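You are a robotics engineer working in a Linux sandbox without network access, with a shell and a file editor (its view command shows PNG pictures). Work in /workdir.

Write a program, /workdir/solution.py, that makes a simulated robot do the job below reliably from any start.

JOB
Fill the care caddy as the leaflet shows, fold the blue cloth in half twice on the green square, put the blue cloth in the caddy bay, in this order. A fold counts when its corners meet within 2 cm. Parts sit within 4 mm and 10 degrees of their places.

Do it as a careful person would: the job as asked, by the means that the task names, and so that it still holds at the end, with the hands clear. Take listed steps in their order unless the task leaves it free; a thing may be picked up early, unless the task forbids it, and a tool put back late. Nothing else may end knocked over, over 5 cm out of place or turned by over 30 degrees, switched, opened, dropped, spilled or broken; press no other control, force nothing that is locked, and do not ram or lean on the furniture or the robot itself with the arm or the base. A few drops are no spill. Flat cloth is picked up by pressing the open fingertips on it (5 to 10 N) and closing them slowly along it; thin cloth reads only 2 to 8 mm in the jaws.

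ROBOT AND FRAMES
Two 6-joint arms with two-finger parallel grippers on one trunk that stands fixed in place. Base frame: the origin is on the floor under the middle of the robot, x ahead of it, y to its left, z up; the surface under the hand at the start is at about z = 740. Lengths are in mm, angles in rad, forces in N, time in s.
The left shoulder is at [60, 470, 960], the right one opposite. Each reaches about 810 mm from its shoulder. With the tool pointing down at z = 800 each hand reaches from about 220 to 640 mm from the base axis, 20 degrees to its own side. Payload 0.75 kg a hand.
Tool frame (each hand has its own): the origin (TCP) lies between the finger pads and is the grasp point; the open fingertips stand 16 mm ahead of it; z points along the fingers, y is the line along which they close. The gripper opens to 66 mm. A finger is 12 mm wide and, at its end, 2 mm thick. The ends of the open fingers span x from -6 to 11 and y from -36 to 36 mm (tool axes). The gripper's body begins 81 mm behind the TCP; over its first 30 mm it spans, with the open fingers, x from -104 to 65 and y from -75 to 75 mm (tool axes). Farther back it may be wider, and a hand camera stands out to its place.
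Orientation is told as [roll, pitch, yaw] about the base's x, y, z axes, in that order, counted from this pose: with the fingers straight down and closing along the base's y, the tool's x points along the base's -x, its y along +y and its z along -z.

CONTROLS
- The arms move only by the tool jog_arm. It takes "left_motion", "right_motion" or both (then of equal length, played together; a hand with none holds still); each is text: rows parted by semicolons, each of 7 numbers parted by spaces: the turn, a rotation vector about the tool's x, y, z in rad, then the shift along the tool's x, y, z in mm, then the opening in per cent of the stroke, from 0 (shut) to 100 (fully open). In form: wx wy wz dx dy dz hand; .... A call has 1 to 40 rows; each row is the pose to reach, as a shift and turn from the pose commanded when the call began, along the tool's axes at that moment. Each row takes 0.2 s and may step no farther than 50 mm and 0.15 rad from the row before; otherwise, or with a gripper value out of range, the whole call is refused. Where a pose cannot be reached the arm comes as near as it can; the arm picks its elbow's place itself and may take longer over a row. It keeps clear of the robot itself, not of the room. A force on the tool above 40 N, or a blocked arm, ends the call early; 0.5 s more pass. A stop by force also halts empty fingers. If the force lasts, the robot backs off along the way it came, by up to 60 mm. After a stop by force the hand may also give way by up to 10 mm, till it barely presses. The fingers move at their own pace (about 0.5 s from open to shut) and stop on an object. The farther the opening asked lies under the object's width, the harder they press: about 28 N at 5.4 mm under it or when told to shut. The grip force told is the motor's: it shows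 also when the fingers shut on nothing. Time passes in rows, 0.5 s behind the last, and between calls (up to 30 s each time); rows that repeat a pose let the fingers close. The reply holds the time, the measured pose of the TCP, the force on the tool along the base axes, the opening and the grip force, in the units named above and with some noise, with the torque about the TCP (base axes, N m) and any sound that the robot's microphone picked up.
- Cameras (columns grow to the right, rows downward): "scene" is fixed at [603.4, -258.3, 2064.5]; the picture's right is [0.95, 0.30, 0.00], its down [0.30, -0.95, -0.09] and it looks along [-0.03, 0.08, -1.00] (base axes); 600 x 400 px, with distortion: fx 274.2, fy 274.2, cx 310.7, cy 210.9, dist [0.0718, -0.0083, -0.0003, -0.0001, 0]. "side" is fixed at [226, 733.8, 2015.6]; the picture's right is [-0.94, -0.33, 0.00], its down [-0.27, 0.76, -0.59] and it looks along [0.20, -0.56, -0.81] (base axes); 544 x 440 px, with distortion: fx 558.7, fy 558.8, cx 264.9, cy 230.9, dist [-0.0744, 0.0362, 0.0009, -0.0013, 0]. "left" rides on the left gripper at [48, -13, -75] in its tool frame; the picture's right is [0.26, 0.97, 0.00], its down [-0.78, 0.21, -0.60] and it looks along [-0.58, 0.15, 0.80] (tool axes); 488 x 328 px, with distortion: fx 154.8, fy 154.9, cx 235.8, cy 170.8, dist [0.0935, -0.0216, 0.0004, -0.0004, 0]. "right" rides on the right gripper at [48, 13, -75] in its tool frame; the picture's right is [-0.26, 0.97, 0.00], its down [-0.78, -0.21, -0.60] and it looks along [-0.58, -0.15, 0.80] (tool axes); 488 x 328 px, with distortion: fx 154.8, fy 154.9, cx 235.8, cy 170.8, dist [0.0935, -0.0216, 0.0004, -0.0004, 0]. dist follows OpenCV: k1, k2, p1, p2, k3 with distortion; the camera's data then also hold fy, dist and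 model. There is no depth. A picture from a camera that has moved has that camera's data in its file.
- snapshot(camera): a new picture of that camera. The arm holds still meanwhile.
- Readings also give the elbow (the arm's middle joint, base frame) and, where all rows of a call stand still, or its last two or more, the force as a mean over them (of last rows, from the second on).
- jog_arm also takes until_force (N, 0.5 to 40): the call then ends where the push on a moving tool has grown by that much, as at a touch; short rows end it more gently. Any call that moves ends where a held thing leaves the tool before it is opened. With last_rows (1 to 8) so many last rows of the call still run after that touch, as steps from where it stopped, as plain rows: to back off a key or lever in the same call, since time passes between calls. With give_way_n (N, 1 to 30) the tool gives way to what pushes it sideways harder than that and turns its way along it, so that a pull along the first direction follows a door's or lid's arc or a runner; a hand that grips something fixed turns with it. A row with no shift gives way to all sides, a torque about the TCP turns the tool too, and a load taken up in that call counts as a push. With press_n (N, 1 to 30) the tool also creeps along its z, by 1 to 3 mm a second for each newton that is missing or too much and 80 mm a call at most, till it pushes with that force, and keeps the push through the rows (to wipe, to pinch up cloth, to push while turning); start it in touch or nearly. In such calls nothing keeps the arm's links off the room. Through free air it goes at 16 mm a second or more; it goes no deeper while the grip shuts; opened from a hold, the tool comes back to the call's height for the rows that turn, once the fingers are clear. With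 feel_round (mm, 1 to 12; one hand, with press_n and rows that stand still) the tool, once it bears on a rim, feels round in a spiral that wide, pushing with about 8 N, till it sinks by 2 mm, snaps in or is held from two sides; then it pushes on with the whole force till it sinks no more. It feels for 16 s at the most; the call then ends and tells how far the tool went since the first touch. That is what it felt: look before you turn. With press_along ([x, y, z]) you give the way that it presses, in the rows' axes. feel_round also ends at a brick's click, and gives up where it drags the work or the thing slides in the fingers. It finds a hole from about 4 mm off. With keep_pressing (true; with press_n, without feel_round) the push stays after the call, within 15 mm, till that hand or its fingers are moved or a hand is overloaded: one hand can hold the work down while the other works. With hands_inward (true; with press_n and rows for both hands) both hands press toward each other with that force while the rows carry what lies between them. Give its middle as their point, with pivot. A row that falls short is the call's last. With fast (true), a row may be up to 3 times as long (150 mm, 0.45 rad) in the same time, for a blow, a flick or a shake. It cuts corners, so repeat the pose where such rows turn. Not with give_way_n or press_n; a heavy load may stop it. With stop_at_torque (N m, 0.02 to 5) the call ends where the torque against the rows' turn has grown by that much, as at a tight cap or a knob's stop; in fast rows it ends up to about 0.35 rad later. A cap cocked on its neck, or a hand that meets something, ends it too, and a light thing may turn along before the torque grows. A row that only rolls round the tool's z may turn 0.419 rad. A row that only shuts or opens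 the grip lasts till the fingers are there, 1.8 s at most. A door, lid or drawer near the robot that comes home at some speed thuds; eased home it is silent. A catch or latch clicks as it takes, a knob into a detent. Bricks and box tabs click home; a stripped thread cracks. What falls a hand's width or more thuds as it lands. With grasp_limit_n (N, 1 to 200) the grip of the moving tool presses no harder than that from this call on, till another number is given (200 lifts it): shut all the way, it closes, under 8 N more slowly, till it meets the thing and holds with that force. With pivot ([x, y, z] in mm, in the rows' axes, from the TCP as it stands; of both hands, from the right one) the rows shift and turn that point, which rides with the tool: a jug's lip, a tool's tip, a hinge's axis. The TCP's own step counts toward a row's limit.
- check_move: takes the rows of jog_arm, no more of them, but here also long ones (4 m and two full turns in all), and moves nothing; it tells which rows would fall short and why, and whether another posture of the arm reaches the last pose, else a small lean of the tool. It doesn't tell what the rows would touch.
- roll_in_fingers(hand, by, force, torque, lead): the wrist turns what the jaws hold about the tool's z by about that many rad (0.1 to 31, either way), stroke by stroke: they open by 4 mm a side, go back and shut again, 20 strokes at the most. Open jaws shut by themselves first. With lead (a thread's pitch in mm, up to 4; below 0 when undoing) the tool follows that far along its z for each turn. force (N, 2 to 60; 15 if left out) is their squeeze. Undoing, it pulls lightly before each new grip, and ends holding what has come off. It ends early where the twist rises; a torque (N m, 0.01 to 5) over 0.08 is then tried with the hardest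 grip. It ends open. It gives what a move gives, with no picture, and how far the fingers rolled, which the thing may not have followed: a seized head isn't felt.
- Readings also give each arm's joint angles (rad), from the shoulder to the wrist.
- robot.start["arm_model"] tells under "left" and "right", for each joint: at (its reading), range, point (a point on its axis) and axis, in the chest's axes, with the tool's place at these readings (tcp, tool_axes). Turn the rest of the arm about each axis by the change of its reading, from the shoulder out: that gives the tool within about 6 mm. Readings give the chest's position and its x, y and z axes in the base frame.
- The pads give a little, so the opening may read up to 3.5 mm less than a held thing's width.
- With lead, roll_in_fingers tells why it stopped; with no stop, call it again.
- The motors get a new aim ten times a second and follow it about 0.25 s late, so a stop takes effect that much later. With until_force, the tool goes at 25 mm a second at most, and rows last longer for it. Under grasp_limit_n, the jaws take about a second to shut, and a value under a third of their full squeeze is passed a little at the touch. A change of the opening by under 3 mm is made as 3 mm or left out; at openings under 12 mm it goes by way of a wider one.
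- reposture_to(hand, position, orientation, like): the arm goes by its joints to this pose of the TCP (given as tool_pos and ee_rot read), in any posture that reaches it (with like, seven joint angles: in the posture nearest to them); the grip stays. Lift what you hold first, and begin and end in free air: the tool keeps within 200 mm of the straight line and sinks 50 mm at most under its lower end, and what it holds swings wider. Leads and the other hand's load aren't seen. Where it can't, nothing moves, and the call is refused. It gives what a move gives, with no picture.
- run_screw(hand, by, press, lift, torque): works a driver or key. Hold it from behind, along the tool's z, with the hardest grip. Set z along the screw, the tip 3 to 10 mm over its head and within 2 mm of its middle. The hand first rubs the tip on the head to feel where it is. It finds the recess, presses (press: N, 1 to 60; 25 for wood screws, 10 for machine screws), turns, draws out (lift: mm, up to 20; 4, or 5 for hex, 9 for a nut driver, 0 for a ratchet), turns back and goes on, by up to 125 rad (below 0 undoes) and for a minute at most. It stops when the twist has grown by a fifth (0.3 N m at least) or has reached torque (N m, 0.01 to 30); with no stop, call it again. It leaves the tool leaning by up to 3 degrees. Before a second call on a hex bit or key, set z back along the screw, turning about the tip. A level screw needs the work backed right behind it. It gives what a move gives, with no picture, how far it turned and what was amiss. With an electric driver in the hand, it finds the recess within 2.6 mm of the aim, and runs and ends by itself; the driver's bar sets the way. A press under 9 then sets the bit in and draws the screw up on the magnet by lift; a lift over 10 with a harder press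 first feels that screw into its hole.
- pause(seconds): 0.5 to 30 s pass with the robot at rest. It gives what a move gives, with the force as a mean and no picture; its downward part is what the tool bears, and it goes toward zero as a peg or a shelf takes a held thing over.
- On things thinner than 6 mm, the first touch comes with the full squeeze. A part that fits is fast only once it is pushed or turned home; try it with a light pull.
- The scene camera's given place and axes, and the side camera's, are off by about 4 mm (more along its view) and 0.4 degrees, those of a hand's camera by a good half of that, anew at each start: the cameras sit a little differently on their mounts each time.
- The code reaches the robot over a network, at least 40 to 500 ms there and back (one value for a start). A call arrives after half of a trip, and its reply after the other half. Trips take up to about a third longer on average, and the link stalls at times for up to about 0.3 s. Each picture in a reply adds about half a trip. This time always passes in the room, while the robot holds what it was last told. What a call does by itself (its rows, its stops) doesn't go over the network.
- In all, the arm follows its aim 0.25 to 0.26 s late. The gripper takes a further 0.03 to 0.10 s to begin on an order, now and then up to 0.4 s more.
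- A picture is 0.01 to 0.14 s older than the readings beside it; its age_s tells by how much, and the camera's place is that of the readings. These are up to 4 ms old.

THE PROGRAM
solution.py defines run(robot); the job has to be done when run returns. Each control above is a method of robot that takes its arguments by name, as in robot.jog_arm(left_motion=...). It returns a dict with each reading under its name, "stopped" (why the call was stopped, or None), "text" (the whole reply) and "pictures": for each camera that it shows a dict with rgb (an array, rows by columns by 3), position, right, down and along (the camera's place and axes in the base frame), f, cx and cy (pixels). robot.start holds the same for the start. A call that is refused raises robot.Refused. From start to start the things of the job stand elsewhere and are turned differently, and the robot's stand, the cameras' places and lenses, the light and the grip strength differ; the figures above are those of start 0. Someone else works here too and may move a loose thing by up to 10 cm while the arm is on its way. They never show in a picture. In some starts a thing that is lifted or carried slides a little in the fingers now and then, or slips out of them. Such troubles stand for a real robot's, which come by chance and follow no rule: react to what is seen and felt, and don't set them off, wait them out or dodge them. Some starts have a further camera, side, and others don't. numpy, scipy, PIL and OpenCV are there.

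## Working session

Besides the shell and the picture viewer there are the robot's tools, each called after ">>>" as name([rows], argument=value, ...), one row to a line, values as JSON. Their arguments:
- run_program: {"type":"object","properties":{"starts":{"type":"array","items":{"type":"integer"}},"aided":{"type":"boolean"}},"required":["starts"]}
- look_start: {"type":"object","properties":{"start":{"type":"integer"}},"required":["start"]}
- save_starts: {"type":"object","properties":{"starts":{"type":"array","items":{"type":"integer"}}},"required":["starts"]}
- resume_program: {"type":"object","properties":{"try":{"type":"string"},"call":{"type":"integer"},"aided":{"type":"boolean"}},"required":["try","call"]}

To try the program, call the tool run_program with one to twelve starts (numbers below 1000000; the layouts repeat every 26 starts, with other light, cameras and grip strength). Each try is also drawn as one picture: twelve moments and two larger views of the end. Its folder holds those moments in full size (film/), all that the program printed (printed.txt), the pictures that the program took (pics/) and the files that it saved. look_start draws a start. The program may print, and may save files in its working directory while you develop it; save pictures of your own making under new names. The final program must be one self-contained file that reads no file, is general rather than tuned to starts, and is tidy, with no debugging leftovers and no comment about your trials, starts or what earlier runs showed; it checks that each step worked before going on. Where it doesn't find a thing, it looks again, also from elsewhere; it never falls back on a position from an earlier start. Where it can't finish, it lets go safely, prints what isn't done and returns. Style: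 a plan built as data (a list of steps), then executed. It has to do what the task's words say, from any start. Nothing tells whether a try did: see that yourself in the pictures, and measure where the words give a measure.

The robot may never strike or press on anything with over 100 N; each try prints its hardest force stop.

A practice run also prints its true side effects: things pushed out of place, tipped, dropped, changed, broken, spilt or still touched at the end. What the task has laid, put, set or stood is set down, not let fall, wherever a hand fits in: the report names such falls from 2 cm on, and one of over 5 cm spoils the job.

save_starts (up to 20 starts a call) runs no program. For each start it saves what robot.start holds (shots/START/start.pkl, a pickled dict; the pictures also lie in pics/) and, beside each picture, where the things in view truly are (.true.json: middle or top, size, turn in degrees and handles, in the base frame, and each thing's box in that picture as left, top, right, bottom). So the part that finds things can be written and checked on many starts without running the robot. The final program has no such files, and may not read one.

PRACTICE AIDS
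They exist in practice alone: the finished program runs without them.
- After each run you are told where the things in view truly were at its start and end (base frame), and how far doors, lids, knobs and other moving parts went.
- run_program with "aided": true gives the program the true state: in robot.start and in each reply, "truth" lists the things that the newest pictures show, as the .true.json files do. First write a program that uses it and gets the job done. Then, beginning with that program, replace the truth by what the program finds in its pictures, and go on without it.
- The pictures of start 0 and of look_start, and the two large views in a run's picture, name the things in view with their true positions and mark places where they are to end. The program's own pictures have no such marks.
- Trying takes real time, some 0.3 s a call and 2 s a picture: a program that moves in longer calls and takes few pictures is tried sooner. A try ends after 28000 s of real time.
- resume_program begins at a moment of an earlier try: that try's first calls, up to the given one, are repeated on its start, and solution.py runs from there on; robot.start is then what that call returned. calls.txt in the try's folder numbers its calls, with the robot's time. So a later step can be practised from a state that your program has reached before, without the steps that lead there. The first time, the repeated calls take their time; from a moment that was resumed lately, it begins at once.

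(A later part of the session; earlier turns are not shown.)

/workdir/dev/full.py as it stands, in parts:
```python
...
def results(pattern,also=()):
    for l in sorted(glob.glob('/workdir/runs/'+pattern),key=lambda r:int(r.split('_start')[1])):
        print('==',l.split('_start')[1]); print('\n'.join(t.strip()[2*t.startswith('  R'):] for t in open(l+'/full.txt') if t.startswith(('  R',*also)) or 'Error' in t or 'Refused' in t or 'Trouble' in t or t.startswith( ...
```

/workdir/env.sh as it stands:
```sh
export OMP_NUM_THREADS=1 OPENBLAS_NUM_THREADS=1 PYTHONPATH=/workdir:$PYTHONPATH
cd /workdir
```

```bash
cd /workdir && . ./env.sh && ls -ld --time-style=full-iso runs/10[23]_start{105,53}/* | awk '{print $7,$9}' | sort | sed -n '1p;2p;$p'; python -c "
from dev.full import *
results('10[23]_*',also=('  r t',))" | grep -v "^open" | sed -E 's/r track (.) prior (\S+) err \[(\[[-0-9,]+\]),\S+ gap/  t\1 \2 \3/'
```

```text
00:00:00.000000000 runs/102_start105/calls.txt
00:00:00.000000000 runs/102_start105/film.png
08:32:17.780017052 runs/103_start53/film
== 53
variant 2 release True
  t1 [-3,-16] [-2,0] [115,134] top 179
  t1 [-1,0] [-2,0] [39,76] top 127
  t0 [0,-1] [0,-1] [9,26] top 41
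  t0 [0,-1] [0,-1] [17,20] top 39
strip true A [0,30] B [1,11] seen [3,27] [2,11] err [[2,2],[2,-3],[-1,-2],[1,-3]] DC 280 top 39 [124,126,125,128,140,143,142] yaw 5
fix A [25. 12. 18.]
  t1 [-33,-4] [-11,-20] [-10,14] top 50
  t1 [-27,6] [-24,-16] [-8,13] top 38
strip true A [0,38] B [0,11] seen [19,-4] [-34,72] err [[24,17],[5,-4],[6,-28],[49,-59]] DC 242 top 37 [107,109,118,124,124,124,0] yaw -1
fix B [35.  8. 18.]
  t0 [35,-36] [19,-25] [56,-22] top 44
  t0 [35,-36] [19,-25] [42,-16] top 31
strip true A [-23,59] B [60,-48] seen [-34,43] [2,1] err [[5,-10],[-3,18],[9,-21],[60,-26]] DC 260 top 27 [101,106,114,119,122,124,120] yaw 5
fix A [39. 12. 18.]
  t1 [18,-27] [-2,0] [56,25] top 47
  t1 [23,-7] [-2,0] [50,26] top 34
raise Trouble(f"the {arm.name} arm was stopped: {arm.reply['stopped'] or 'out of reach'}")
lib.Trouble: the right arm was stopped: out of reach
== 57
variant 2 release False
  t1 [0,-6] [1,2] [127,125] top 182
  t1 [-2,2] [1,2] [42,68] top 130
  t1 [4,2] [0,3] [15,21] top 45
  t1 [1,3] [1,4] [20,11] top 44
strip true A [19,5] B [-13,1] seen [16,7] [-4,1] err [[-3,-1],[2,2],[1,1],[-7,2]] DC 281 top 43 [100,123,124,122,125,124,106] yaw -2
fix A [17. 23. 18.]
  t1 [-2,4] [1,4] [12,22] top 40
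  t1 [1,3] [2,3] [23,23] top 39
strip true A [11,15] B [-13,-1] seen [11,14] [-4,1] err [[2,0],[0,3],[2,0],[-8,2]] DC 275 top 39 [106,123,124,127,129,132,111] yaw -3
fix A [20. 17. 18.]
  t1 [1,-7] [2,3] [17,26] top 49
  t1 [2,3] [1,5] [19,20] top 39
strip true A [6,-6] B [-18,3] seen [3,3] [-6,2] err [[-3,-7],[0,3],[0,3],[-12,5]] DC 270 top 38 [103,122,123,127,128,127,118] yaw -4
stack spread 18/25 DCAB [[-8,-4,16],[9,-2,1],[-5,0,22],[-9,2,1]] top 47 open 0.3 from bay [-118,-579]
== 59
variant 2 release True
  t1 [4,-21] [-2,4] [122,145] top 182
  t1 [-1,3] [-1,1] [42,76] top 131
  t0 [1,-1] [1,-1] [10,31] top 58
  t0 [1,-1] [1,-1] [14,25] top 56
strip true A [16,20] B [35,16] seen [19,18] [35,15] err [[2,1],[0,-1],[-1,0],[-1,0]] DC 282 top 52 [103,118,122,122,125,121,119] yaw -1
fix B [ 9. 10. 34.]
  t1 [15,0] [5,20] [24,6] top 68
  t0 [-1,-3] [6,20] [18,5] top 52
strip true A [22,27] B [27,14] seen [19,31] [-5,-7] err [[0,-1],[9,-9],[-1,1],[43,6]] DC 279 top 52 [24,95,106,102,95,96,103] yaw -12
slid [32.4 -0.   0. ]
strip true A [42,28] B [30,13] seen [39,27] [-3,1] err [[-1,-1],[7,-11],[-3,-8],[42,-8]] DC 278 top 40 [42,100,106,100,93,87,93] yaw -15
fix A [12. 12. 34.]
  t1 [6,-23] [-2,0] [22,35] top 62
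  t0 [3,-4] [3,-4] [26,27] top 38
strip true A [21,20] B [31,12] seen [21,19] [29,11] err [[0,1],[4,-2],[0,-1],[6,-2]] DC 281 top 37 [94,100,108,100,96,93,103] yaw -11
slid [37.9 -0.   0. ]
strip true A [23,30] B [31,6] seen [24,38] [34,16] err [[-1,-9],[3,7],[-1,-1],[-1,-2]] DC 280 top 30 [100,115,117,115,114,109,112] yaw -11
fix A [12. 12. 34.]
  t0 [-2,-19] [-2,-19] [19,28] top 60
  t0 [-2,-19] [-2,-19] [31,38] top 33
strip true A [-6,15] B [30,6] seen [-2,6] [26,21] err [[6,8],[0,14],[0,1],[1,-1]] DC 270 top 30 [116,114,114,113,112,109,112] yaw -12
fix B [ 9.  8. 34.]
  t1 [-7,10] [2,34] [-2,10] top 80
  t1 [-3,17] [0,35] [5,22] top 47
strip true A [-16,17] B [19,1] seen [-5,10] [8,6] err [[9,4],[5,5],[-5,2],[14,-5]] DC 266 top 35 [0,128,125,118,112,106,96] yaw -25
slid [51.3 -0.   0. ]
strip true A [-16,17] B [23,-1] seen [-8,7] [24,4] err [[12,5],[4,3],[0,1],[0,-1]] DC 267 top 42 [120,122,117,115,112,107,105] yaw -26
fix B [ 9. 18. 34.]
  t1 [-3,-27] [2,19] [21,-11] top 69
  t1 [-12,-21] [10,35] [17,-15] top 37
strip true A [-19,21] B [1,6] seen [-10,14] [1,9] err [[8,2],[11,0],[-4,3],[10,-3]] DC 250 top 30 [0,83,126,120,114,110,105] yaw -38
slid [37. -0.  0.]
strip true A [-20,22] B [11,5] seen [-9,12] [9,-7] err [[14,1],[6,-1],[-1,1],[15,7]] DC 262 top 23 [0,122,120,117,116,115,117] yaw -40
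stack spread 42/42 DCAB [[20,4,15],[-4,4,1],[10,37,17],[4,-4,16]] top 34 open 0.29 from bay [-143,-558]
== 60
variant 2 release False
  t1 [5,-8] [1,3] [121,130] top 176
  t1 [1,3] [1,3] [39,73] top 124
  t0 [3,2] [3,2] [12,26] top 33
  t1 [2,2] [0,4] [17,20] top 24
strip true A [6,6] B [-1,-3] seen [6,6] [1,2] err [[2,0],[2,3],[2,1],[0,-2]] DC 281 top 19 [141,142,141,140,137,140,137] yaw -1
stack spread 5/15 DCAB [[2,-2,6],[0,1,1],[0,-4,15],[0,-1,3]] top 53 open 0.27 from bay [-149,-641]
== 70
variant 2 release True
  t1 [7,-14] [-4,6] [138,127] top 187
  t1 [-2,5] [-2,1] [48,65] top 136
  t0 [7,-5] [7,-5] [20,28] top 50
  t0 [7,-5] [7,-5] [21,18] top 48
strip true A [14,18] B [29,18] seen [13,22] [22,17] err [[-2,-2],[1,-1],[-2,1],[9,0]] DC 281 top 48 [101,119,113,112,110,112,86] yaw 0
fix B [ 9.  9. 34.]
  t1 [3,-10] [-3,37] [3,6] top 59
  t1 [-2,-9] [-2,49] [7,13] top 48
strip true A [9,24] B [-4,-7] seen [15,6] [17,-18] err [[-8,24],[18,-8],[-17,6],[-3,5]] DC 244 top 48 [0,104,122,130,121,115,47] yaw -6
fix B [11. 28. 34.]
  t0 [11,-27] [-32,-5] [13,28] top 77
  t1 [-2,-18] [-32,14] [4,23] top 50
raise Trouble(f"the {arm.name} arm was stopped: {arm.reply['stopped'] or 'out of reach'}")
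lib.Trouble: the right arm was stopped: out of reach
== 76
variant 2 release False
  t1 [6,-9] [2,2] [125,125] top 179
  t1 [2,2] [2,2] [45,68] top 125
  t0 [2,2] [2,2] [15,18] top 33
  t0 [2,2] [2,2] [24,12] top 24
strip true A [12,7] B [7,-6] seen [12,9] [9,-4] err [[2,0],[-1,0],[2,2],[-3,-2]] DC 280 top 18 [143,146,146,146,145,147,141] yaw 1
stack spread 11/18 DCAB [[-4,5,17],[-3,3,1],[-3,6,15],[3,-3,3]] top 29 open 0.29 from bay [-114,-585]
== 79
variant 3 release True
  t1 [-3,-13] [-2,-1] [123,130] top 179
  t1 [-1,-1] [-4,0] [36,45] top 91
  t1 [2,1] [-3,0] [24,31] top 53
  t1 [9,1] [-4,1] [24,22] top 23
strip true A [17,6] B [1,8] seen [11,6] [3,7] err [[-2,-1],[-1,-3],[5,1],[-3,-2]] DC 281 top 16 [133,136,138,142,142,142,137] yaw 9
stack spread 22/23 DCAB [[-12,16,7],[0,-2,1],[5,12,15],[0,2,3]] top 28 open 0.29 from bay [-66,-641]
== 83
variant 3 release False
  t1 [-6,-15] [0,3] [115,139] top 179
  t1 [1,3] [0,3] [38,42] top 92
  t1 [0,3] [1,2] [20,29] top 51
  t0 [1,2] [1,2] [14,18] top 23
strip true A [4,3] B [-11,2] seen [3,1] [-3,1] err [[0,1],[2,2],[1,-1],[-7,3]] DC 280 top 20 [139,138,136,132,133,129,107] yaw -2
stack spread 11/19 DCAB [[-4,0,8],[6,-1,1],[-4,-2,17],[-6,1,2]] top 29 open 0.29 from bay [-104,-588]
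== 85
variant 3 release True
  t1 [3,-10] [-1,1] [124,126] top 179
  t1 [-1,1] [-1,1] [40,37] top 93
  t1 [-1,1] [-2,1] [23,25] top 54
  t0 [-2,1] [-2,1] [16,12] top 24
strip true A [10,7] B [8,-6] seen [12,9] [12,-4] err [[1,-1],[2,1],[-1,1],[-2,0]] DC 281 top 17 [142,146,146,146,144,146,142] yaw 0
stack spread 12/12 DCAB [[-3,-3,8],[-4,3,1],[-4,-9,4],[4,-3,2]] top 27 open 0.26 from bay [-139,-594]
== 86
variant 3 release False
  t1 [-2,-13] [1,3] [120,134] top 179
  t1 [3,3] [1,3] [38,46] top 93
  t1 [11,4] [1,5] [26,33] top 55
  t1 [20,6] [0,5] [26,22] top 28
strip true A [18,15] B [5,12] seen [10,14] [8,12] err [[4,4],[1,3],[13,5],[-2,3]] DC 281 top 25 [131,133,136,141,143,142,141] yaw 9
fix A [21. 17. 18.]
  t1 [20,-2] [1,5] [41,25] top 44
  t0 [14,1] [14,1] [37,25] top 34
strip true A [17,0] B [2,7] seen [6,2] [4,6] err [[-1,2],[1,3],[11,6],[-1,4]] DC 274 top 17 [126,126,131,133,134,131,132] yaw 11
slid [53.5 -0.   0. ]
strip true A [17,1] B [3,5] seen [16,3] [4,7] err [[1,2],[-1,2],[2,4],[-1,1]] DC 274 top 17 [124,127,131,135,136,136,135] yaw 11
fix A [16. 25. 18.]
  t1 [-23,11] [-9,-16] [-8,13] top 48
  t0 [-33,9] [-33,9] [-10,13] top 34
strip true A [-30,15] B [1,6] seen [1,2] [4,6] err [[17,-6],[1,2],[-14,-19],[-1,2]] DC 268 top 27 [125,131,137,139,141,139,140] yaw 3
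stack spread 48/50 DCAB [[-36,-30,17],[-2,0,1],[-26,-26,15],[2,0,3]] top 24 open 0.34 from bay [-141,-614]
== 96
variant 3 release True
  t1 [-4,-14] [-1,2] [120,135] top 177
  t1 [-1,2] [-1,1] [38,41] top 89
  t0 [0,1] [0,1] [21,30] top 52
  t0 [1,0] [1,0] [15,20] top 23
strip true A [8,8] B [1,-3] seen [7,8] [1,2] err [[-1,0],[1,2],[-1,0],[1,-3]] DC 280 top 19 [141,142,141,140,137,93,72] yaw 1
stack spread 7/21 DCAB [[-5,-2,21],[-1,2,1],[1,2,15],[1,-2,2]] top 25 open 0.28 from bay [-108,-592]
== 102
variant 3 release False
  t1 [-5,-14] [-1,1] [122,123] top 184
  t1 [1,1] [-1,1] [45,33] top 97
  t1 [3,1] [-1,2] [29,21] top 58
  t1 [8,1] [-1,1] [27,10] top 38
strip true A [25,-2] B [-19,12] seen [14,2] [-16,13] err [[-4,-5],[1,-2],[7,1],[-3,-4]] DC 281 top 38 [80,119,132,130,129,129,130] yaw 4
fix B [28. 11. 18.]
  t1 [-3,-3] [11,10] [27,10] top 41
  t0 [-1,-2] [11,10] [23,19] top 39
strip true A [1,23] B [11,-11] seen [-1,25] [11,-12] err [[1,-1],[-1,-6],[4,1],[-1,-4]] DC 274 top 39 [63,107,126,128,131,137,138] yaw 5
fix A [26. 12. 18.]
  t1 [4,-13] [0,2] [25,31] top 45
  t0 [2,-1] [2,-1] [21,28] top 36
strip true A [5,8] B [7,-9] seen [6,10] [3,2] err [[2,-1],[3,-2],[1,0],[8,-12]] DC 263 top 35 [89,128,134,133,135,139,136] yaw 4
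stack spread 16/23 DCAB [[12,1,13],[-4,5,1],[5,5,22],[4,-5,1]] top 53 open 0.28 from bay [-115,-565]
== 105
variant 0 release True
  t1 [0,-15] [-2,-1] [120,135] top 177
  t1 [0,-1] [-2,1] [37,33] top 85
  t1 [18,4] [-1,1] [17,20] top 29
  t0 [-1,1] [-1,1] [18,18] top 21
strip true A [11,11] B [19,-8] seen [13,11] [21,-7] err [[0,-1],[1,1],[-1,-1],[-1,-1]] DC 281 top 20 [142,145,145,149,151,148,150] yaw 9
fix B [ 9. 23. 34.]
  t1 [16,-33] [-10,17] [24,-17] top 61
  t1 [4,-20] [-17,21] [23,-10] top 33
strip true A [10,11] B [9,-4] seen [8,12] [-16,-4] err [[-3,-5],[11,9],[-2,-5],[36,9]] DC 275 top 25 [42,144,153,139,128,118,102] yaw -6
fix B [28. 22. 18.]
  t1 [0,4] [1,-6] [24,26] top 47
  t0 [-4,5] [1,-6] [22,25] top 36
strip true A [10,12] B [26,21] seen [11,9] [9,3] err [[-1,-2],[-8,-10],[-2,-6],[10,7]] DC 274 top 21 [33,137,135,128,128,124,113] yaw -2
stack spread 34/43 DCAB [[6,-2,38],[-15,-8,1],[2,-2,29],[15,8,2]] top 39 open 0.27 from bay [-88,-610]
== 109
variant 0 release False
  t1 [-6,-13] [-1,3] [126,119] top 184
  t1 [1,3] [0,3] [47,22] top 95
  t0 [5,2] [5,2] [14,10] top 42
  t0 [5,1] [5,1] [31,8] top 40
strip true A [13,-2] B [-27,10] seen [7,2] [-27,12] err [[-3,-2],[2,3],[4,1],[2,1]] DC 281 top 40 [65,105,121,124,126,122,92] yaw -2
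fix B [33. 12. 18.]
  t1 [-2,6] [9,5] [31,16] top 40
  t0 [-3,0] [9,5] [20,17] top 39
strip true A [-7,24] B [9,-3] seen [-7,26] [12,0] err [[0,-1],[6,5],[0,1],[3,2]] DC 278 top 39 [66,106,121,126,130,111,86] yaw -0
fix A [29. 12. 18.]
  t1 [0,-14] [0,2] [29,26] top 38
  t0 [1,1] [1,1] [27,24] top 37
strip true A [17,15] B [0,-2] seen [17,23] [-1,3] err [[-1,-6],[5,3],[0,0],[6,-2]] DC 271 top 37 [75,117,127,128,126,114,87] yaw -2
fix A [16. 12. 18.]
  t0 [17,-26] [17,-26] [29,38] top 43
  t0 [17,-26] [17,-26] [39,47] top 37
strip true A [10,5] B [1,-2] seen [-1,6] [-8,3] err [[0,0],[4,3],[11,1],[13,-2]] DC 266 top 36 [90,110,112,112,116,113,89] yaw -0
stack spread 17/21 DCAB [[6,7,11],[2,3,1],[-12,3,17],[-2,-3,1]] top 51 open 0.3 from bay [-124,-538]
== 111
variant 0 release True
raise Trouble(f"the {arm.name} arm was stopped: {arm.reply['stopped'] or 'out of reach'}")
lib.Trouble: the right arm was stopped: out of reach
== 112
variant 0 release False
  t1 [4,-8] [0,3] [122,133] top 177
  t1 [4,0] [1,2] [40,35] top 91
  t1 [32,7] [0,4] [28,19] top 31
  t1 [5,5] [0,3] [20,19] top 22
strip true A [14,5] B [6,3] seen [15,8] [9,3] err [[1,0],[1,2],[1,3],[-2,2]] DC 281 top 16 [140,144,145,149,148,148,144] yaw 9
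fix A [17. 22. 18.]
  t1 [14,2] [0,3] [32,24] top 42
  t1 [9,6] [0,3] [30,23] top 28
strip true A [12,5] B [6,2] seen [2,3] [6,3] err [[-4,4],[-2,2],[7,4],[-1,1]] DC 277 top 16 [133,137,139,141,143,141,143] yaw 16
slid [61.5 -0.   0. ]
strip true A [12,5] B [4,1] seen [14,6] [5,2] err [[2,2],[0,1],[0,3],[0,0]] DC 277 top 16 [130,133,135,137,137,138,137] yaw 16
stack spread 8/16 DCAB [[-4,0,9],[-2,0,1],[-4,-4,16],[2,0,3]] top 26 open 0.28 from bay [-99,-617]
== 122
variant 0 release True
  t1 [-3,-11] [2,4] [120,133] top 174
  t1 [3,3] [1,3] [40,33] top 90
  t1 [27,6] [2,4] [25,20] top 31
  t0 [4,5] [4,5] [19,18] top 20
strip true A [13,6] B [4,2] seen [15,9] [6,3] err [[2,2],[0,5],[1,4],[-1,4]] DC 281 top 16 [139,144,144,147,145,107,76] yaw 7
fix A [17. 22. 18.]
  t1 [21,3] [2,5] [35,19] top 51
  t0 [5,5] [5,5] [26,14] top 36
strip true A [6,1] B [4,-3] seen [4,5] [5,1] err [[2,0],[2,6],[4,4],[1,2]] DC 277 top 18 [136,137,138,137,138,101,68] yaw 11
stack spread 9/24 DCAB [[4,6,23],[-2,1,1],[2,8,20],[2,-1,3]] top 35 open 0.28 from bay [-118,-575]
== 128
variant 0 release False
  t1 [-4,-21] [1,2] [126,122] top 185
  t1 [11,-5] [1,1] [55,27] top 97
  t1 [39,2] [1,2] [46,13] top 43
  t1 [20,6] [-1,1] [43,8] top 43
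raise Trouble(f"the {arm.name} arm was stopped: {arm.reply['stopped'] or 'out of reach'}")
lib.Trouble: the right arm was stopped: out of reach
== 131
variant 1 release True
  t1 [-4,-15] [-2,0] [116,135] top 181
  t1 [6,-3] [-2,0] [39,42] top 94
  t0 [4,0] [4,0] [3,24] top 37
  t0 [4,0] [4,0] [21,22] top 38
strip true A [-13,31] B [1,12] seen [-15,32] [3,12] err [[0,-1],[1,-4],[2,0],[-1,-4]] DC 280 top 37 [120,123,123,125,128,137,141] yaw 5
fix A [32. 12. 18.]
  t1 [-1,-2] [-3,0] [33,12] top 40
  t0 [-3,0] [-3,0] [25,22] top 32
strip true A [29,3] B [0,12] seen [24,12] [3,12] err [[-5,-8],[1,-3],[-1,1],[-2,-3]] DC 276 top 33 [127,125,126,125,125,134,136] yaw 4
fix A [12. 19. 34.]
  t1 [-3,-4] [-2,0] [16,19] top 60
  t0 [-2,0] [-2,0] [26,19] top 30
strip true A [12,4] B [0,11] seen [13,6] [1,8] err [[1,-2],[0,-4],[0,1],[-2,-2]] DC 275 top 30 [118,119,119,122,124,131,135] yaw 4
stack spread 11/20 DCAB [[0,2,9],[2,-4,1],[-4,-6,19],[-2,4,3]] top 39 open 0.27 from bay [-71,-629]
== 135
variant 1 release False
  t1 [-2,-11] [1,2] [126,126] top 182
  t1 [2,2] [0,3] [40,29] top 92
  t0 [10,3] [10,3] [12,17] top 38
  t1 [9,2] [0,3] [29,15] top 35
strip true A [17,1] B [-19,9] seen [12,2] [-20,10] err [[-3,-1],[1,4],[1,0],[2,3]] DC 282 top 35 [82,124,128,128,126,124,108] yaw -0
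fix B [30. 14. 18.]
  t1 [0,4] [5,6] [31,14] top 38
  t0 [2,3] [5,6] [27,18] top 36
strip true A [5,16] B [5,-3] seen [2,16] [7,0] err [[-1,1],[3,5],[2,1],[1,3]] DC 277 top 36 [82,124,128,130,130,135,107] yaw 0
fix A [25. 16. 18.]
  t1 [5,-3] [0,3] [27,22] top 36
  t1 [0,3] [0,4] [24,22] top 35
strip true A [14,10] B [2,-2] seen [13,13] [4,1] err [[0,-1],[2,4],[1,2],[0,1]] DC 270 top 35 [89,126,127,130,129,133,104] yaw 1
fix A [18. 18. 18.]
  t1 [10,-14] [0,3] [27,32] top 53
  t0 [2,-4] [2,-4] [26,23] top 41
strip true A [15,5] B [-3,2] seen [17,24] [-1,3] err [[1,-17],[3,4],[-1,2],[1,3]] DC 267 top 34 [91,118,120,120,119,123,109] yaw 0
fix A [15. 12. 18.]
  t1 [17,-15] [1,4] [37,24] top 39
  t0 [4,-8] [4,-8] [38,26] top 34
strip true A [38,24] B [-7,6] seen [-1,15] [-5,6] err [[-37,-2],[1,4],[3,-10],[-1,4]] DC 264 top 33 [0,116,117,119,118,121,56] yaw 2
stack spread 68/71 DCAB [[29,45,9],[4,-6,1],[28,-23,31],[-4,6,2]] top 41 open 0.26 from bay [-175,-491]
== 137
variant 1 release True
  t1 [-6,-24] [-1,2] [121,138] top 180
  t1 [1,-2] [-1,1] [40,34] top 94
  t0 [8,0] [8,0] [10,19] top 34
  t0 [8,0] [8,0] [25,19] top 26
strip true A [7,6] B [-2,3] seen [3,5] [0,4] err [[1,1],[2,0],[5,-1],[0,-1]] DC 282 top 19 [133,130,129,130,132,135,134] yaw -1
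stack spread 9/17 DCAB [[-7,4,6],[1,-1,1],[-7,0,16],[-1,1,2]] top 54 open 0.27 from bay [-156,-578]
== 138
variant 1 release False
  t1 [3,-9] [0,4] [120,133] top 176
  t1 [1,4] [0,4] [35,30] top 90
  t0 [10,4] [10,4] [9,18] top 29
  t1 [10,4] [1,4] [27,19] top 21
strip true A [12,7] B [2,1] seen [15,11] [4,2] err [[5,-1],[1,2],[1,2],[-1,1]] DC 281 top 18 [145,145,146,146,144,146,142] yaw 1
fix A [17. 20. 18.]
  t1 [11,0] [0,5] [23,21] top 37
  t1 [1,5] [1,5] [21,18] top 28
strip true A [10,8] B [2,-1] seen [3,14] [2,1] err [[-4,-5],[0,4],[3,2],[0,2]] DC 275 top 19 [137,139,139,138,138,142,138] yaw 4
stack spread 18/24 DCAB [[17,4,16],[-1,0,1],[10,-2,20],[1,0,3]] top 35 open 0.27 from bay [-150,-624]
== 148
variant 1 release True
  t1 [-3,-11] [1,2] [126,122] top 183
  t1 [5,0] [0,2] [48,29] top 97
  t1 [26,5] [0,3] [31,14] top 41
  t0 [7,4] [7,4] [27,10] top 39
strip true A [32,-1] B [-18,13] seen [19,3] [-19,16] err [[-5,-4],[0,3],[7,2],[1,0]] DC 281 top 35 [81,106,128,127,126,105,76] yaw 9
fix B [30. 10. 18.]
  t1 [4,-1] [9,12] [33,6] top 39
  t0 [1,-1] [9,12] [24,14] top 35
strip true A [10,25] B [14,-17] seen [3,27] [14,-11] err [[-1,1],[1,6],[6,4],[1,0]] DC 271 top 35 [0,105,127,133,137,108,77] yaw 9
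fix A [25. 12. 18.]
  t1 [14,-1] [0,3] [38,18] top 45
  t0 [5,3] [5,3] [29,22] top 35
strip true A [21,5] B [5,-5] seen [14,9] [2,2] err [[-2,-1],[1,3],[4,4],[5,-3]] DC 262 top 33 [77,110,132,134,133,103,72] yaw 11
fix A [17. 21. 18.]
  t1 [11,-2] [0,3] [28,25] top 47
  t0 [4,2] [4,2] [30,21] top 33
raise Trouble(f"the {arm.name} arm was stopped: {arm.reply['stopped'] or 'out of reach'}")
lib.Trouble: the right arm was stopped: out of reach
== 154
variant 1 release False
  t1 [-3,-15] [0,2] [116,133] top 179
  t1 [3,0] [1,1] [38,34] top 91
  t0 [5,-1] [5,-1] [4,23] top 33
  t0 [5,-1] [5,-1] [19,20] top 24
strip true A [4,2] B [-14,8] seen [2,2] [-14,10] err [[2,-1],[-2,1],[4,-1],[-2,-2]] DC 282 top 21 [136,132,132,130,130,130,132] yaw 1
fix B [28. 13. 18.]
  t1 [-5,-5] [7,6] [26,7] top 30
  t0 [0,-5] [7,7] [26,13] top 21
strip true A [3,3] B [8,7] seen [1,4] [6,6] err [[3,1],[-3,-4],[5,1],[-2,-4]] DC 272 top 20 [134,129,131,130,130,131,134] yaw 3
stack spread 7/14 DCAB [[0,6,7],[0,-2,1],[-4,4,13],[0,2,2]] top 34 open 0.29 from bay [-117,-570]
```

```bash
cd /workdir; ls; wc -l src/*; cat src/75* src/80*
```

```text
__pycache__
build.py
dev
env.sh
exp
lib.py
model16.pkl
model2.pkl
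mont.py
old
pics
runs
shots
sim
solution.py
src
start0
summ.py
t.py
t1.log
v
    24 src/00_head.py
    97 src/10_geometry.py
   231 src/20_arm.py
    70 src/25_gripper.py
   195 src/30_picture.py
   262 src/40_calibration.py
   190 src/50_parts.py
   111 src/55_bench.py
   134 src/60_handling.py
   170 src/65_filling.py
   206 src/70_cloth_sight.py
   133 src/75_cloth_moves.py
   253 src/80_folding.py
    83 src/90_plan.py
  2159 total
# ---------------------------------------------------------------- taking hold of the cloth
# A stance is x, y, z of the fingertips, the bearing of the line on which they close, and by how much
# the tool's back leans towards that bearing (degrees).

TIP = np.array([2.0, 0.0, FINGERTIP])
PINCH_FORCE, SLIDE_FORCE = 7, 5


def stance_pose(stance, flipped):
    x, y, z, closing, lean = stance
    axes = turn(level(closing + 90) * np.radians(lean)) @ tool_pose((0, 0, 0), closing + 90, 0, 180 * flipped)[:3, :3]
    return pose([x, y, z] - axes @ TIP, axes)


def way_through(stances, flipped):
    """The tool's poses, from 0 to 1, on straight lines from stance to stance."""
    stances = np.array(stances)
    marks = np.cumsum([0] + [max(norm(step[:3]), 1.5 * norm(step[3:]), 1) for step in np.diff(stances, axis=0)])
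    return lambda share: stance_pose([np.interp(share * marks[-1], marks, column) for column in stances.T], flipped)


def better_flip(arm, stances):
    """Which way round the hand goes through these stances with more room in its joints."""
    def room(flipped):
        tools = list(map(way_through(stances, flipped), np.linspace(0, 1, 41)))
        joints = np.array([arm.joints_for(tool) for tool in tools])
        return min(*map(arm.slack, tools), 30) - np.abs(joints[:, 5]).max() - 1000 * (np.abs(np.diff(joints, axis=0)).max() > 1.2)
    return max((False, True), key=room)


def downward(tool):
    return list(-tool[2, :3].round(4))


def hover(bench, arm, tool, opening, height=50.0):
    """Bring the hand over a pose, high enough on its way to clear the cloth."""
    bench.use(arm)
    arm.opening = opening
    travel(arm, shifted(tool, height * UP), bench.blocks() + [Block(bench.square, (SQUARE_HALF, SQUARE_HALF, 36))])


def bear_down(arm, tool, force, **options):
    """From just above, set the open fingertips on the cloth and press."""
    arm.line(tool, 90)
    arm.settle(tool, TIP, (2.5, 0.45), 3)
    arm.set_opening(arm.opening, 8, press_n=force, **options)


def release(arm):
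    arm.set_opening(30)
    arm.line(shifted(arm.tool, -60 * arm.tool[:3, 2]), 80)


@dataclass
class Stroke:
    """How a corner is pinched and carried; its stances are told in the frame of the place that it goes to."""
    closing: float                # the direction from the outer finger to the inner one
    fingers: tuple                # how far inside the corner they are set down
    tilt: float                   # lowers the outer finger, so that it meets the table
    stances: list
    looks: tuple = ()             # the stances at which that place is sighted anew
    speed: float = 110.0

    def placed(self, corner, frame):
        """Its stances in the base frame, beginning with the one in which the corner is pinched."""
        inward = frame[:3, :3] @ level(self.closing)
        stances = [np.r_[on_table(corner + self.fingers[1] * inward, 3), bearing(inward), -self.tilt]]
        for *point, closing, lean in self.stances:
            closing = wound_near(bearing(frame[:3, :3] @ level(closing)), stances[-1][3])
            stances.append(np.r_[apply(frame, point), closing, lean])
        return stances

    def pinch_pose(self, corner, closing, flipped):
        middle = on_table(corner + np.mean(self.fingers) * level(closing), 8 + self.tilt)
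        return stance_pose(np.r_[middle, closing, -self.tilt], flipped)


def carry_corner(bench, stroke, corner, frame, track=None, sight=None):
    """Pinch a corner and carry it through a stroke. False if the pinch caught nothing.

    The inner finger pins the cloth while the outer one sweeps the corner up against it. sight(picture) tells the
    corner's place from close by, and track(picture) the frame of the place it goes to, which slides a little.
    """
    arm, stances = bench.right, stroke.placed(corner, frame)
    flipped, closing, opening = better_flip(arm, stances), stances[0][3], stroke.fingers[1] - stroke.fingers[0]
    hover(bench, arm, stroke.pinch_pose(corner, closing, flipped), opening)
    if sight:
        corner = sight(arm.look())
    bear_down(arm, stroke.pinch_pose(corner, closing, flipped), PINCH_FORCE)
    shares, pressed = np.arange(1, 11) / 10, arm.command
    arm.jog([arm.backward(shifted(pressed, level(closing) * 0.575 * opening * min(share + 0.1, 1))) for share in shares],
            opening * (1 - shares), press_n=PINCH_FORCE)
    caught = arm.width > 0.8
    print("   pinch width", arm.width)
    leg, stops = [np.r_[apply(arm.tool, TIP), stances[0][3:]]], [0, *stroke.looks, len(stroke.stances)]
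    for first, last in zip(stops, stops[1:]) if caught else ():
        if first:
            stances = stroke.placed(corner, track(arm.look()))
        leg = [leg[-1], *stances[min(first + 1, last):last + 1]]
        way = way_through(leg, flipped)
        if first < last and not arm.free_move(lambda share: arm.joints_for(way(share)), stroke.speed):
            break
        if last == len(stroke.stances):
            arm.settle(way(1), TIP, (2, 3), 2)
    release(arm)
    return caught


def slide_poses(arm, start, end, twist, height, blocks):
    """The most upright poses in which two level fingertips press at start and, turned by twist, at end."""
    for lean, swing in itertools.product(range(0, 55, 3), (0, -20, 20, -40, 40, -65, 65, -90, 90)):
        heading = arm.heading_to((start + end) / 2) + swing
        tools = [tool_pose(on_table(point, height), heading + share * twist, lean) @ pose(-TIP)
                 for point, share in ((start, -0.5), (end, 0.5))]
        if all(arm.slack(shifted(tool, -10 * UP)) > 3 and clearance(apply(tool, hand_points(60)), blocks) > 8 for tool in tools):
            return lean, tools
    return None


def slide(bench, arm, first, last):
    """Press the open fingertips on the cloth at one pose and push it along to another."""
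    hover(bench, arm, first, 60)
    bear_down(arm, first, SLIDE_FORCE, press_along=downward(first))
    arm.line(at_height(last, arm.tool[2, 3]), 60, press_n=SLIDE_FORCE, press_along=downward(last))
    arm.lift(arm.tool[2, 3] + 50, 100)


def slide_upright(bench, start, end, closing, twist):
    stances = [np.r_[on_table(start, 9), closing, 0], np.r_[on_table(end, 9), closing + twist, 0]]
    flipped = better_flip(bench.right, stances)
    slide(bench, bench.right, *(stance_pose(stance, flipped) for stance in stances))


# ---------------------------------------------------------------- folding the cloth and stowing it

# The left far corner is drawn across the cloth, which turns the right one over too; then it is lifted
# again to let the flap fall smooth, and laid on the left near corner.
FIRST_FOLD = Stroke(135, (-10, 34), 2, [(137, 171, 50, 155, 0), (-22, 168, 84, 165, 0), (0, 102, 120, 190, 0),
                                        (6, 20, 24, 220, 0), (122, 119, 169, 210, 0), (35, 34, 80, 220, 0),
                                        (0, 35, 55, 220, 0), (0, 22, 22, 222, 10), (20, 21, 14, 225, 25)],
                    (5, 6, 9), 151)
SECOND_FOLD = Stroke(135, (-16, 44), 4, [(210, 60, 90, 145, 0), (130, 110, 100, 165, 0), (50, 100, 80, 195, 0),
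                                         (35, 50, 60, 215, 0), (22, 22, 22, 225, 15)], (4, 5))
AIMS = np.array([(5, 5), (2, 1)])  # where the upper corners should lie on the lower ones; the second fold draws them out a little
CLOSE_ENOUGH = 16.0               # the gap up to which they are left as they are
MEETING = 20.0                    # the gap up to which a fold counts


def overview(bench, arm, target, height=TRAVEL + 75):
    return bench.view(arm, on_table(target), 5, height=height, sight=(0.2, 0, -1), gazes=(8,))


def peek(bench, frame):
    """A close picture of a corner, taken from outside along its diagonal."""
    inward = unit(frame[:3, 0] + frame[:3, 1])
    for distance in (70, 55, 40, 25, 10):
        tool = tool_pose(on_table(frame[:3, 3] - distance * inward, 28 + FINGERTIP), bearing(inward), 0, 10)
        if clearance(apply(tool, HAND_POINTS), ROBOT_BLOCKS) > -10:
            break
    hover(bench, bench.right, tool, STROKE, 0)
    return bench.right.look()


def folding_place(bench):
    """The place on the green square where the right arm reaches all corners of the open cloth."""
    x, y = bench.square[:2, 3]
    return on_table([max(x - 142, 475), min(y + 130, bench.right.shoulder[1])])


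def see_open_cloth(bench):
    """Find the open cloth, looking first where it was last; tells how well its least clear corner shows."""
    def look_at(spot):
        return open_cloth([picture for ahead in (-60, 10) for picture in
                           overview(bench, bench.right, on_table(spot) + (ahead, 0, 0), TRAVEL + 150)], grid)

    x, y = bench.square[:2, 3]
    grid = table_grid((x - 420, x + 340), (y - 340, y + 680), 4.0, TABLE)
    spots = [(x - 50, y + 350), folding_place(bench), (x, y - 120), (x + 90, y + 100)]
    for spot in [bench.cloth.middle, *spots] if bench.cloth else spots:
        cloth, share = look_at(spot)
        if cloth and norm(cloth.middle - on_table(spot)) > 50:
            cloth, share = look_at(cloth.middle)
        if cloth:
            bench.cloth = cloth
            NOTE(bench, "open %.2f" % share)
            return share
    raise Trouble("the open cloth is not to be seen")


def spread_on_square(bench):
    """Slide the open cloth to its place on the green square."""
    goal = folding_place(bench)
    for _ in range(6):
        see_open_cloth(bench)
        middle, yaw = bench.cloth.middle, bearing(np.sum(bench.cloth.upper - bench.cloth.lower, 0))
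        way = goal - middle
        if abs(way[0]) < 12 and abs(way[1]) < 25 and abs(yaw) < 6:
            return
        lead = yaw + 90 * round((bearing(way if norm(way) > 12 else level(-90)) - yaw) / 90)
        slide_upright(bench, middle + 100 * level(lead), goal + 100 * level(lead - yaw), lead + 90, -yaw)
        bench.cloth = Cloth(bench.cloth.lower + way, bench.cloth.upper + way)
    raise Trouble("the cloth does not slide to its place on the green square")


def carry_on(bench, stroke, side, sight=None):
    """Carry an upper corner onto its lower one; the lower layer slides along a little, mostly to the side."""
    cloth = bench.cloth

    def track(picture):
        frame = cloth.frame(side)
        tip = outermost(picture, frame)
        if tip is not None:
            cloth.lower[1 - side] += 0.7 * frame[:3, 1] * ((tip - frame[:3, 3]) @ frame[:3, 1])
            cloth.lower[side] = tip
            cloth.doubts = np.roll([2.5, 7.0], side)
        NOTE(bench, "track %d" % (tip is not None), side, frame)
        return cloth.frame(side)

    cloth.doubts = (9.0, 9.0)
    return carry_corner(bench, stroke, cloth.upper[side], cloth.frame(side), track, sight)


def see_strip(bench, handled=None):
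    """Find the four corners of the cloth that is folded once; tells whether its crease is straight."""
    cloth, choices = bench.cloth, {}
    middle = apply(cloth.frame(RIGHT), [CLOTH / 4, CLOTH / 2, 0])
    depths, centre = crease_of(cloth_points(overview(bench, bench.right, middle), middle, 220, 8), cloth.frame(RIGHT))
    for side in (LEFT, RIGHT):
        picture = peek(bench, cloth.frame(side))
        choices[side] = corner_choices(picture, cloth.frame(side), 12 if side == handled else 30)
    bench.cloth = folded_strip(cloth, (choices[LEFT], choices[RIGHT]), depths, centre)
    bench.cloth.tip = outermost(picture, bench.cloth.frame(RIGHT))
    NOTE(bench, "strip", depths)
    return depths.min() > 105 and depths.max() < 170


def misfit(cloth, side):
    """How far an upper corner is from where it should lie, towards the crease and towards the other side."""
    return cloth.gap(side) - AIMS[side]


def correction(cloth, side):
    """The stroke that takes an upper corner beyond its place, as it springs back, and then onto it."""
    miss, end = misfit(cloth, side), AIMS[side] + 19
    beyond = end - np.clip(miss * np.where(miss < 0, 0.4, 0.7), -15, 12)
    height = 55 if miss[0] > 14 else 22
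    stances = [(*(end + 0.7 * miss + 4), height, 45, 0), (*beyond, 0.5 * height + 7, 45, -12), (*end, 14, 45, -25)]
    return Stroke(45, (-10, 34), 2 if min(cloth.gap(side)) < -15 else 0.7, stances, (2, 3))


def even_up(bench):
    """Move the upper corners until they lie on the lower ones; tells whether they then meet."""
    for _ in range(6):
        misses = [norm(bench.cloth.gap(side)) for side in (LEFT, RIGHT)]
        side = int(np.argmax(misses))
        if misses[side] < CLOSE_ENOUGH:
            break
        print("  R fix", "AB"[side], np.round(correction(bench.cloth, side).stances[1][:3]))
        carry_on(bench, correction(bench.cloth, side), side)
        bench.cloth.skew += 3.5 if side == LEFT else -4.5
        see_strip(bench, side)
        keep_on_square(bench)
    return max(norm(bench.cloth.gap(LEFT)), norm(bench.cloth.gap(RIGHT))) < MEETING


def keep_on_square(bench):
    """Slide the strip back if it has come too near to the square's near or left edge."""
    cloth = bench.cloth
    corners = np.vstack([cloth.lower, cloth.upper]) - bench.square[:3, 3]
    over = np.array([-SQUARE_HALF - corners[:, 0].min(), corners[:, 1].max() - SQUARE_HALF, 0])
    if over[:2].max() > -5:
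        start, shift = apply(cloth.frame(RIGHT), [80, CLOTH / 2, 0]), np.maximum(over + 25, 0) * [1, -1, 0]
        slide_upright(bench, start, start + shift, bearing(cloth.frame(RIGHT)[:3, 1]), 0)
        cloth.lower, cloth.doubts = cloth.lower + shift, (8.0, 8.0)
        print("  R slid", shift)
        see_strip(bench)


def fold_once(bench):
    """Fold the far half of the cloth onto the near half."""
    def far_corner(picture):
        guess = pose(bench.cloth.upper[LEFT], bench.cloth.frame(LEFT)[:3, :3] * [-1, 1, 1])
        seen, share = fit_corner(guess, [picture], 70, 4)
        print("   far corner %.2f" % share, (seen - guess)[:3, 3])
        if share < 0.3:
            raise Trouble("the cloth's corner is not where it was")
        return seen[:3, 3]

    for _ in range(3):
        spread_on_square(bench)
        if carry_on(bench, FIRST_FOLD, LEFT, far_corner):
            break
    else:
        raise Trouble("the fingers do not catch the cloth's corner")
    straight = see_strip(bench)
    CHECKPOINT(bench, "one")
    if not even_up(bench):
        print("the corners of the first fold do not meet")


def see_stack(bench, arm, around, diagonal, height=8.0):
    stack = Stack.of(cloth_points(overview(bench, arm, around), around, 220, height), diagonal)
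    print("   stack", stack.frame[:2, 3], "%.0f" % bearing(stack.frame[:3, 0]), stack.sides, "%.2f" % stack.fullness)
    NOTE(bench, "stack")
    return stack


def fold_again(bench):
    """Fold the left half of the strip onto the right half."""
    def track(picture):
        tip = None if cloth.tip is None else outermost(picture, pose(cloth.tip, place[:3, :3]))
        if tip is not None:
            place[:2, 3] += (tip - cloth.tip)[:2]
            cloth.tip = tip
        NOTE(bench, "place %d" % (tip is not None), place)
        return place

    for _ in range(3):
        cloth = bench.cloth
        ends = (cloth.lower + cloth.upper) / 2
        along = flat(ends[LEFT] - ends[RIGHT])
        place = pose(on_table(ends[RIGHT]), np.c_[along, np.cross(along, UP), UP])
        if carry_corner(bench, SECOND_FOLD, ends[LEFT], place, track):
            break
        see_strip(bench)
    bench.stack = see_stack(bench, bench.right, apply(place, [70, 70, 0]), bearing(along) - 45)
    if not bench.stack.tidy:
        raise Trouble("the second fold did not come out square")


def bay_frame(bench):
    """The middle of the bay, at the table's height; its x is the diagonal along which the cloth comes in."""
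    return flat_pose(*apply(bench.caddy, BAY_CENTRE)[:2], np.radians(bearing(bench.caddy[:3, 0]) + 45))


def drag_stroke(bench):
    """The stroke that draws the stack by its folded corner over the bay's wall, as far in as the arm reaches."""
    arm, stack, bay = bench.right, bench.stack, bay_frame(bench)
    back = bearing(bay[:3, 0]) + 180

    def lean_for(point):
        leans = range(12, 41, 2)
        return next((lean for lean in leans if arm.slack(stance_pose([*apply(bay, point), back, lean], False)) > 3), None)

    end = next(reach for reach in range(55, -200, -5) if lean_for((reach, 0, 20)))
    start, closing = apply(inverse(bay), stack.folded_corner), bearing(-stack.frame[:3, 0]) - back + 180
    points = [(-250, -46, 45), (-190, -21, 53), (min(end - 45, -40), 0, 53), (end - 20, 0, 41), (end, 0, 20)]
    leans = np.maximum.accumulate([lean_for(point) or 40 for point in points])
    lifted = (*(start + 20 * level(closing) + 45 * UP), closing, 0)
    return Stroke(closing, (-15, 47), 6, [lifted] + [(*point, 180, lean) for point, lean in zip(points, leans)], speed=90)


def stow(bench):
    """Draw the folded cloth into the bay and slide it to the middle."""
    bay = bay_frame(bench)
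    diagonal = bearing(bay[:3, 0])
    for _ in range(3):
        if carry_corner(bench, drag_stroke(bench), bench.stack.folded_corner, bay):
            break
        bench.stack = see_stack(bench, bench.right, bench.stack.frame[:3, 3], bearing(bench.stack.frame[:3, 0]))
    CHECKPOINT(bench, "dragged")
    arm = bench.right
    for _ in range(5):
        stack = see_stack(bench, arm, bay[:3, 3], diagonal, 14)
        way, twist = (bay - stack.frame)[:3, 3], diagonal - bearing(stack.frame[:3, 0])
        if np.abs(way @ bench.caddy[:3, :2]).max() < 10 and abs(twist) < 9:
            return
        lead = min(10 + norm(way) / 2, 40)
        ways = {arm: slide_poses(arm, apply(stack.frame, [lead, 0, 0]), apply(bay, [lead, 0, 0]), twist, 30, bench.blocks())
                for arm in bench.arms}
        if not any(ways.values()):
            break
        arm = min(filter(ways.get, ways), key=lambda option: ways[option][0] + 15 * (option is not arm))
        print("   shove", arm.name, ways[arm][0], way, twist)
        slide(bench, arm, *ways[arm][1])
    raise Trouble("the cloth does not lie in the middle of the bay")


def NOTE(*args):
    pass


def CHECKPOINT(*args):
    pass
```

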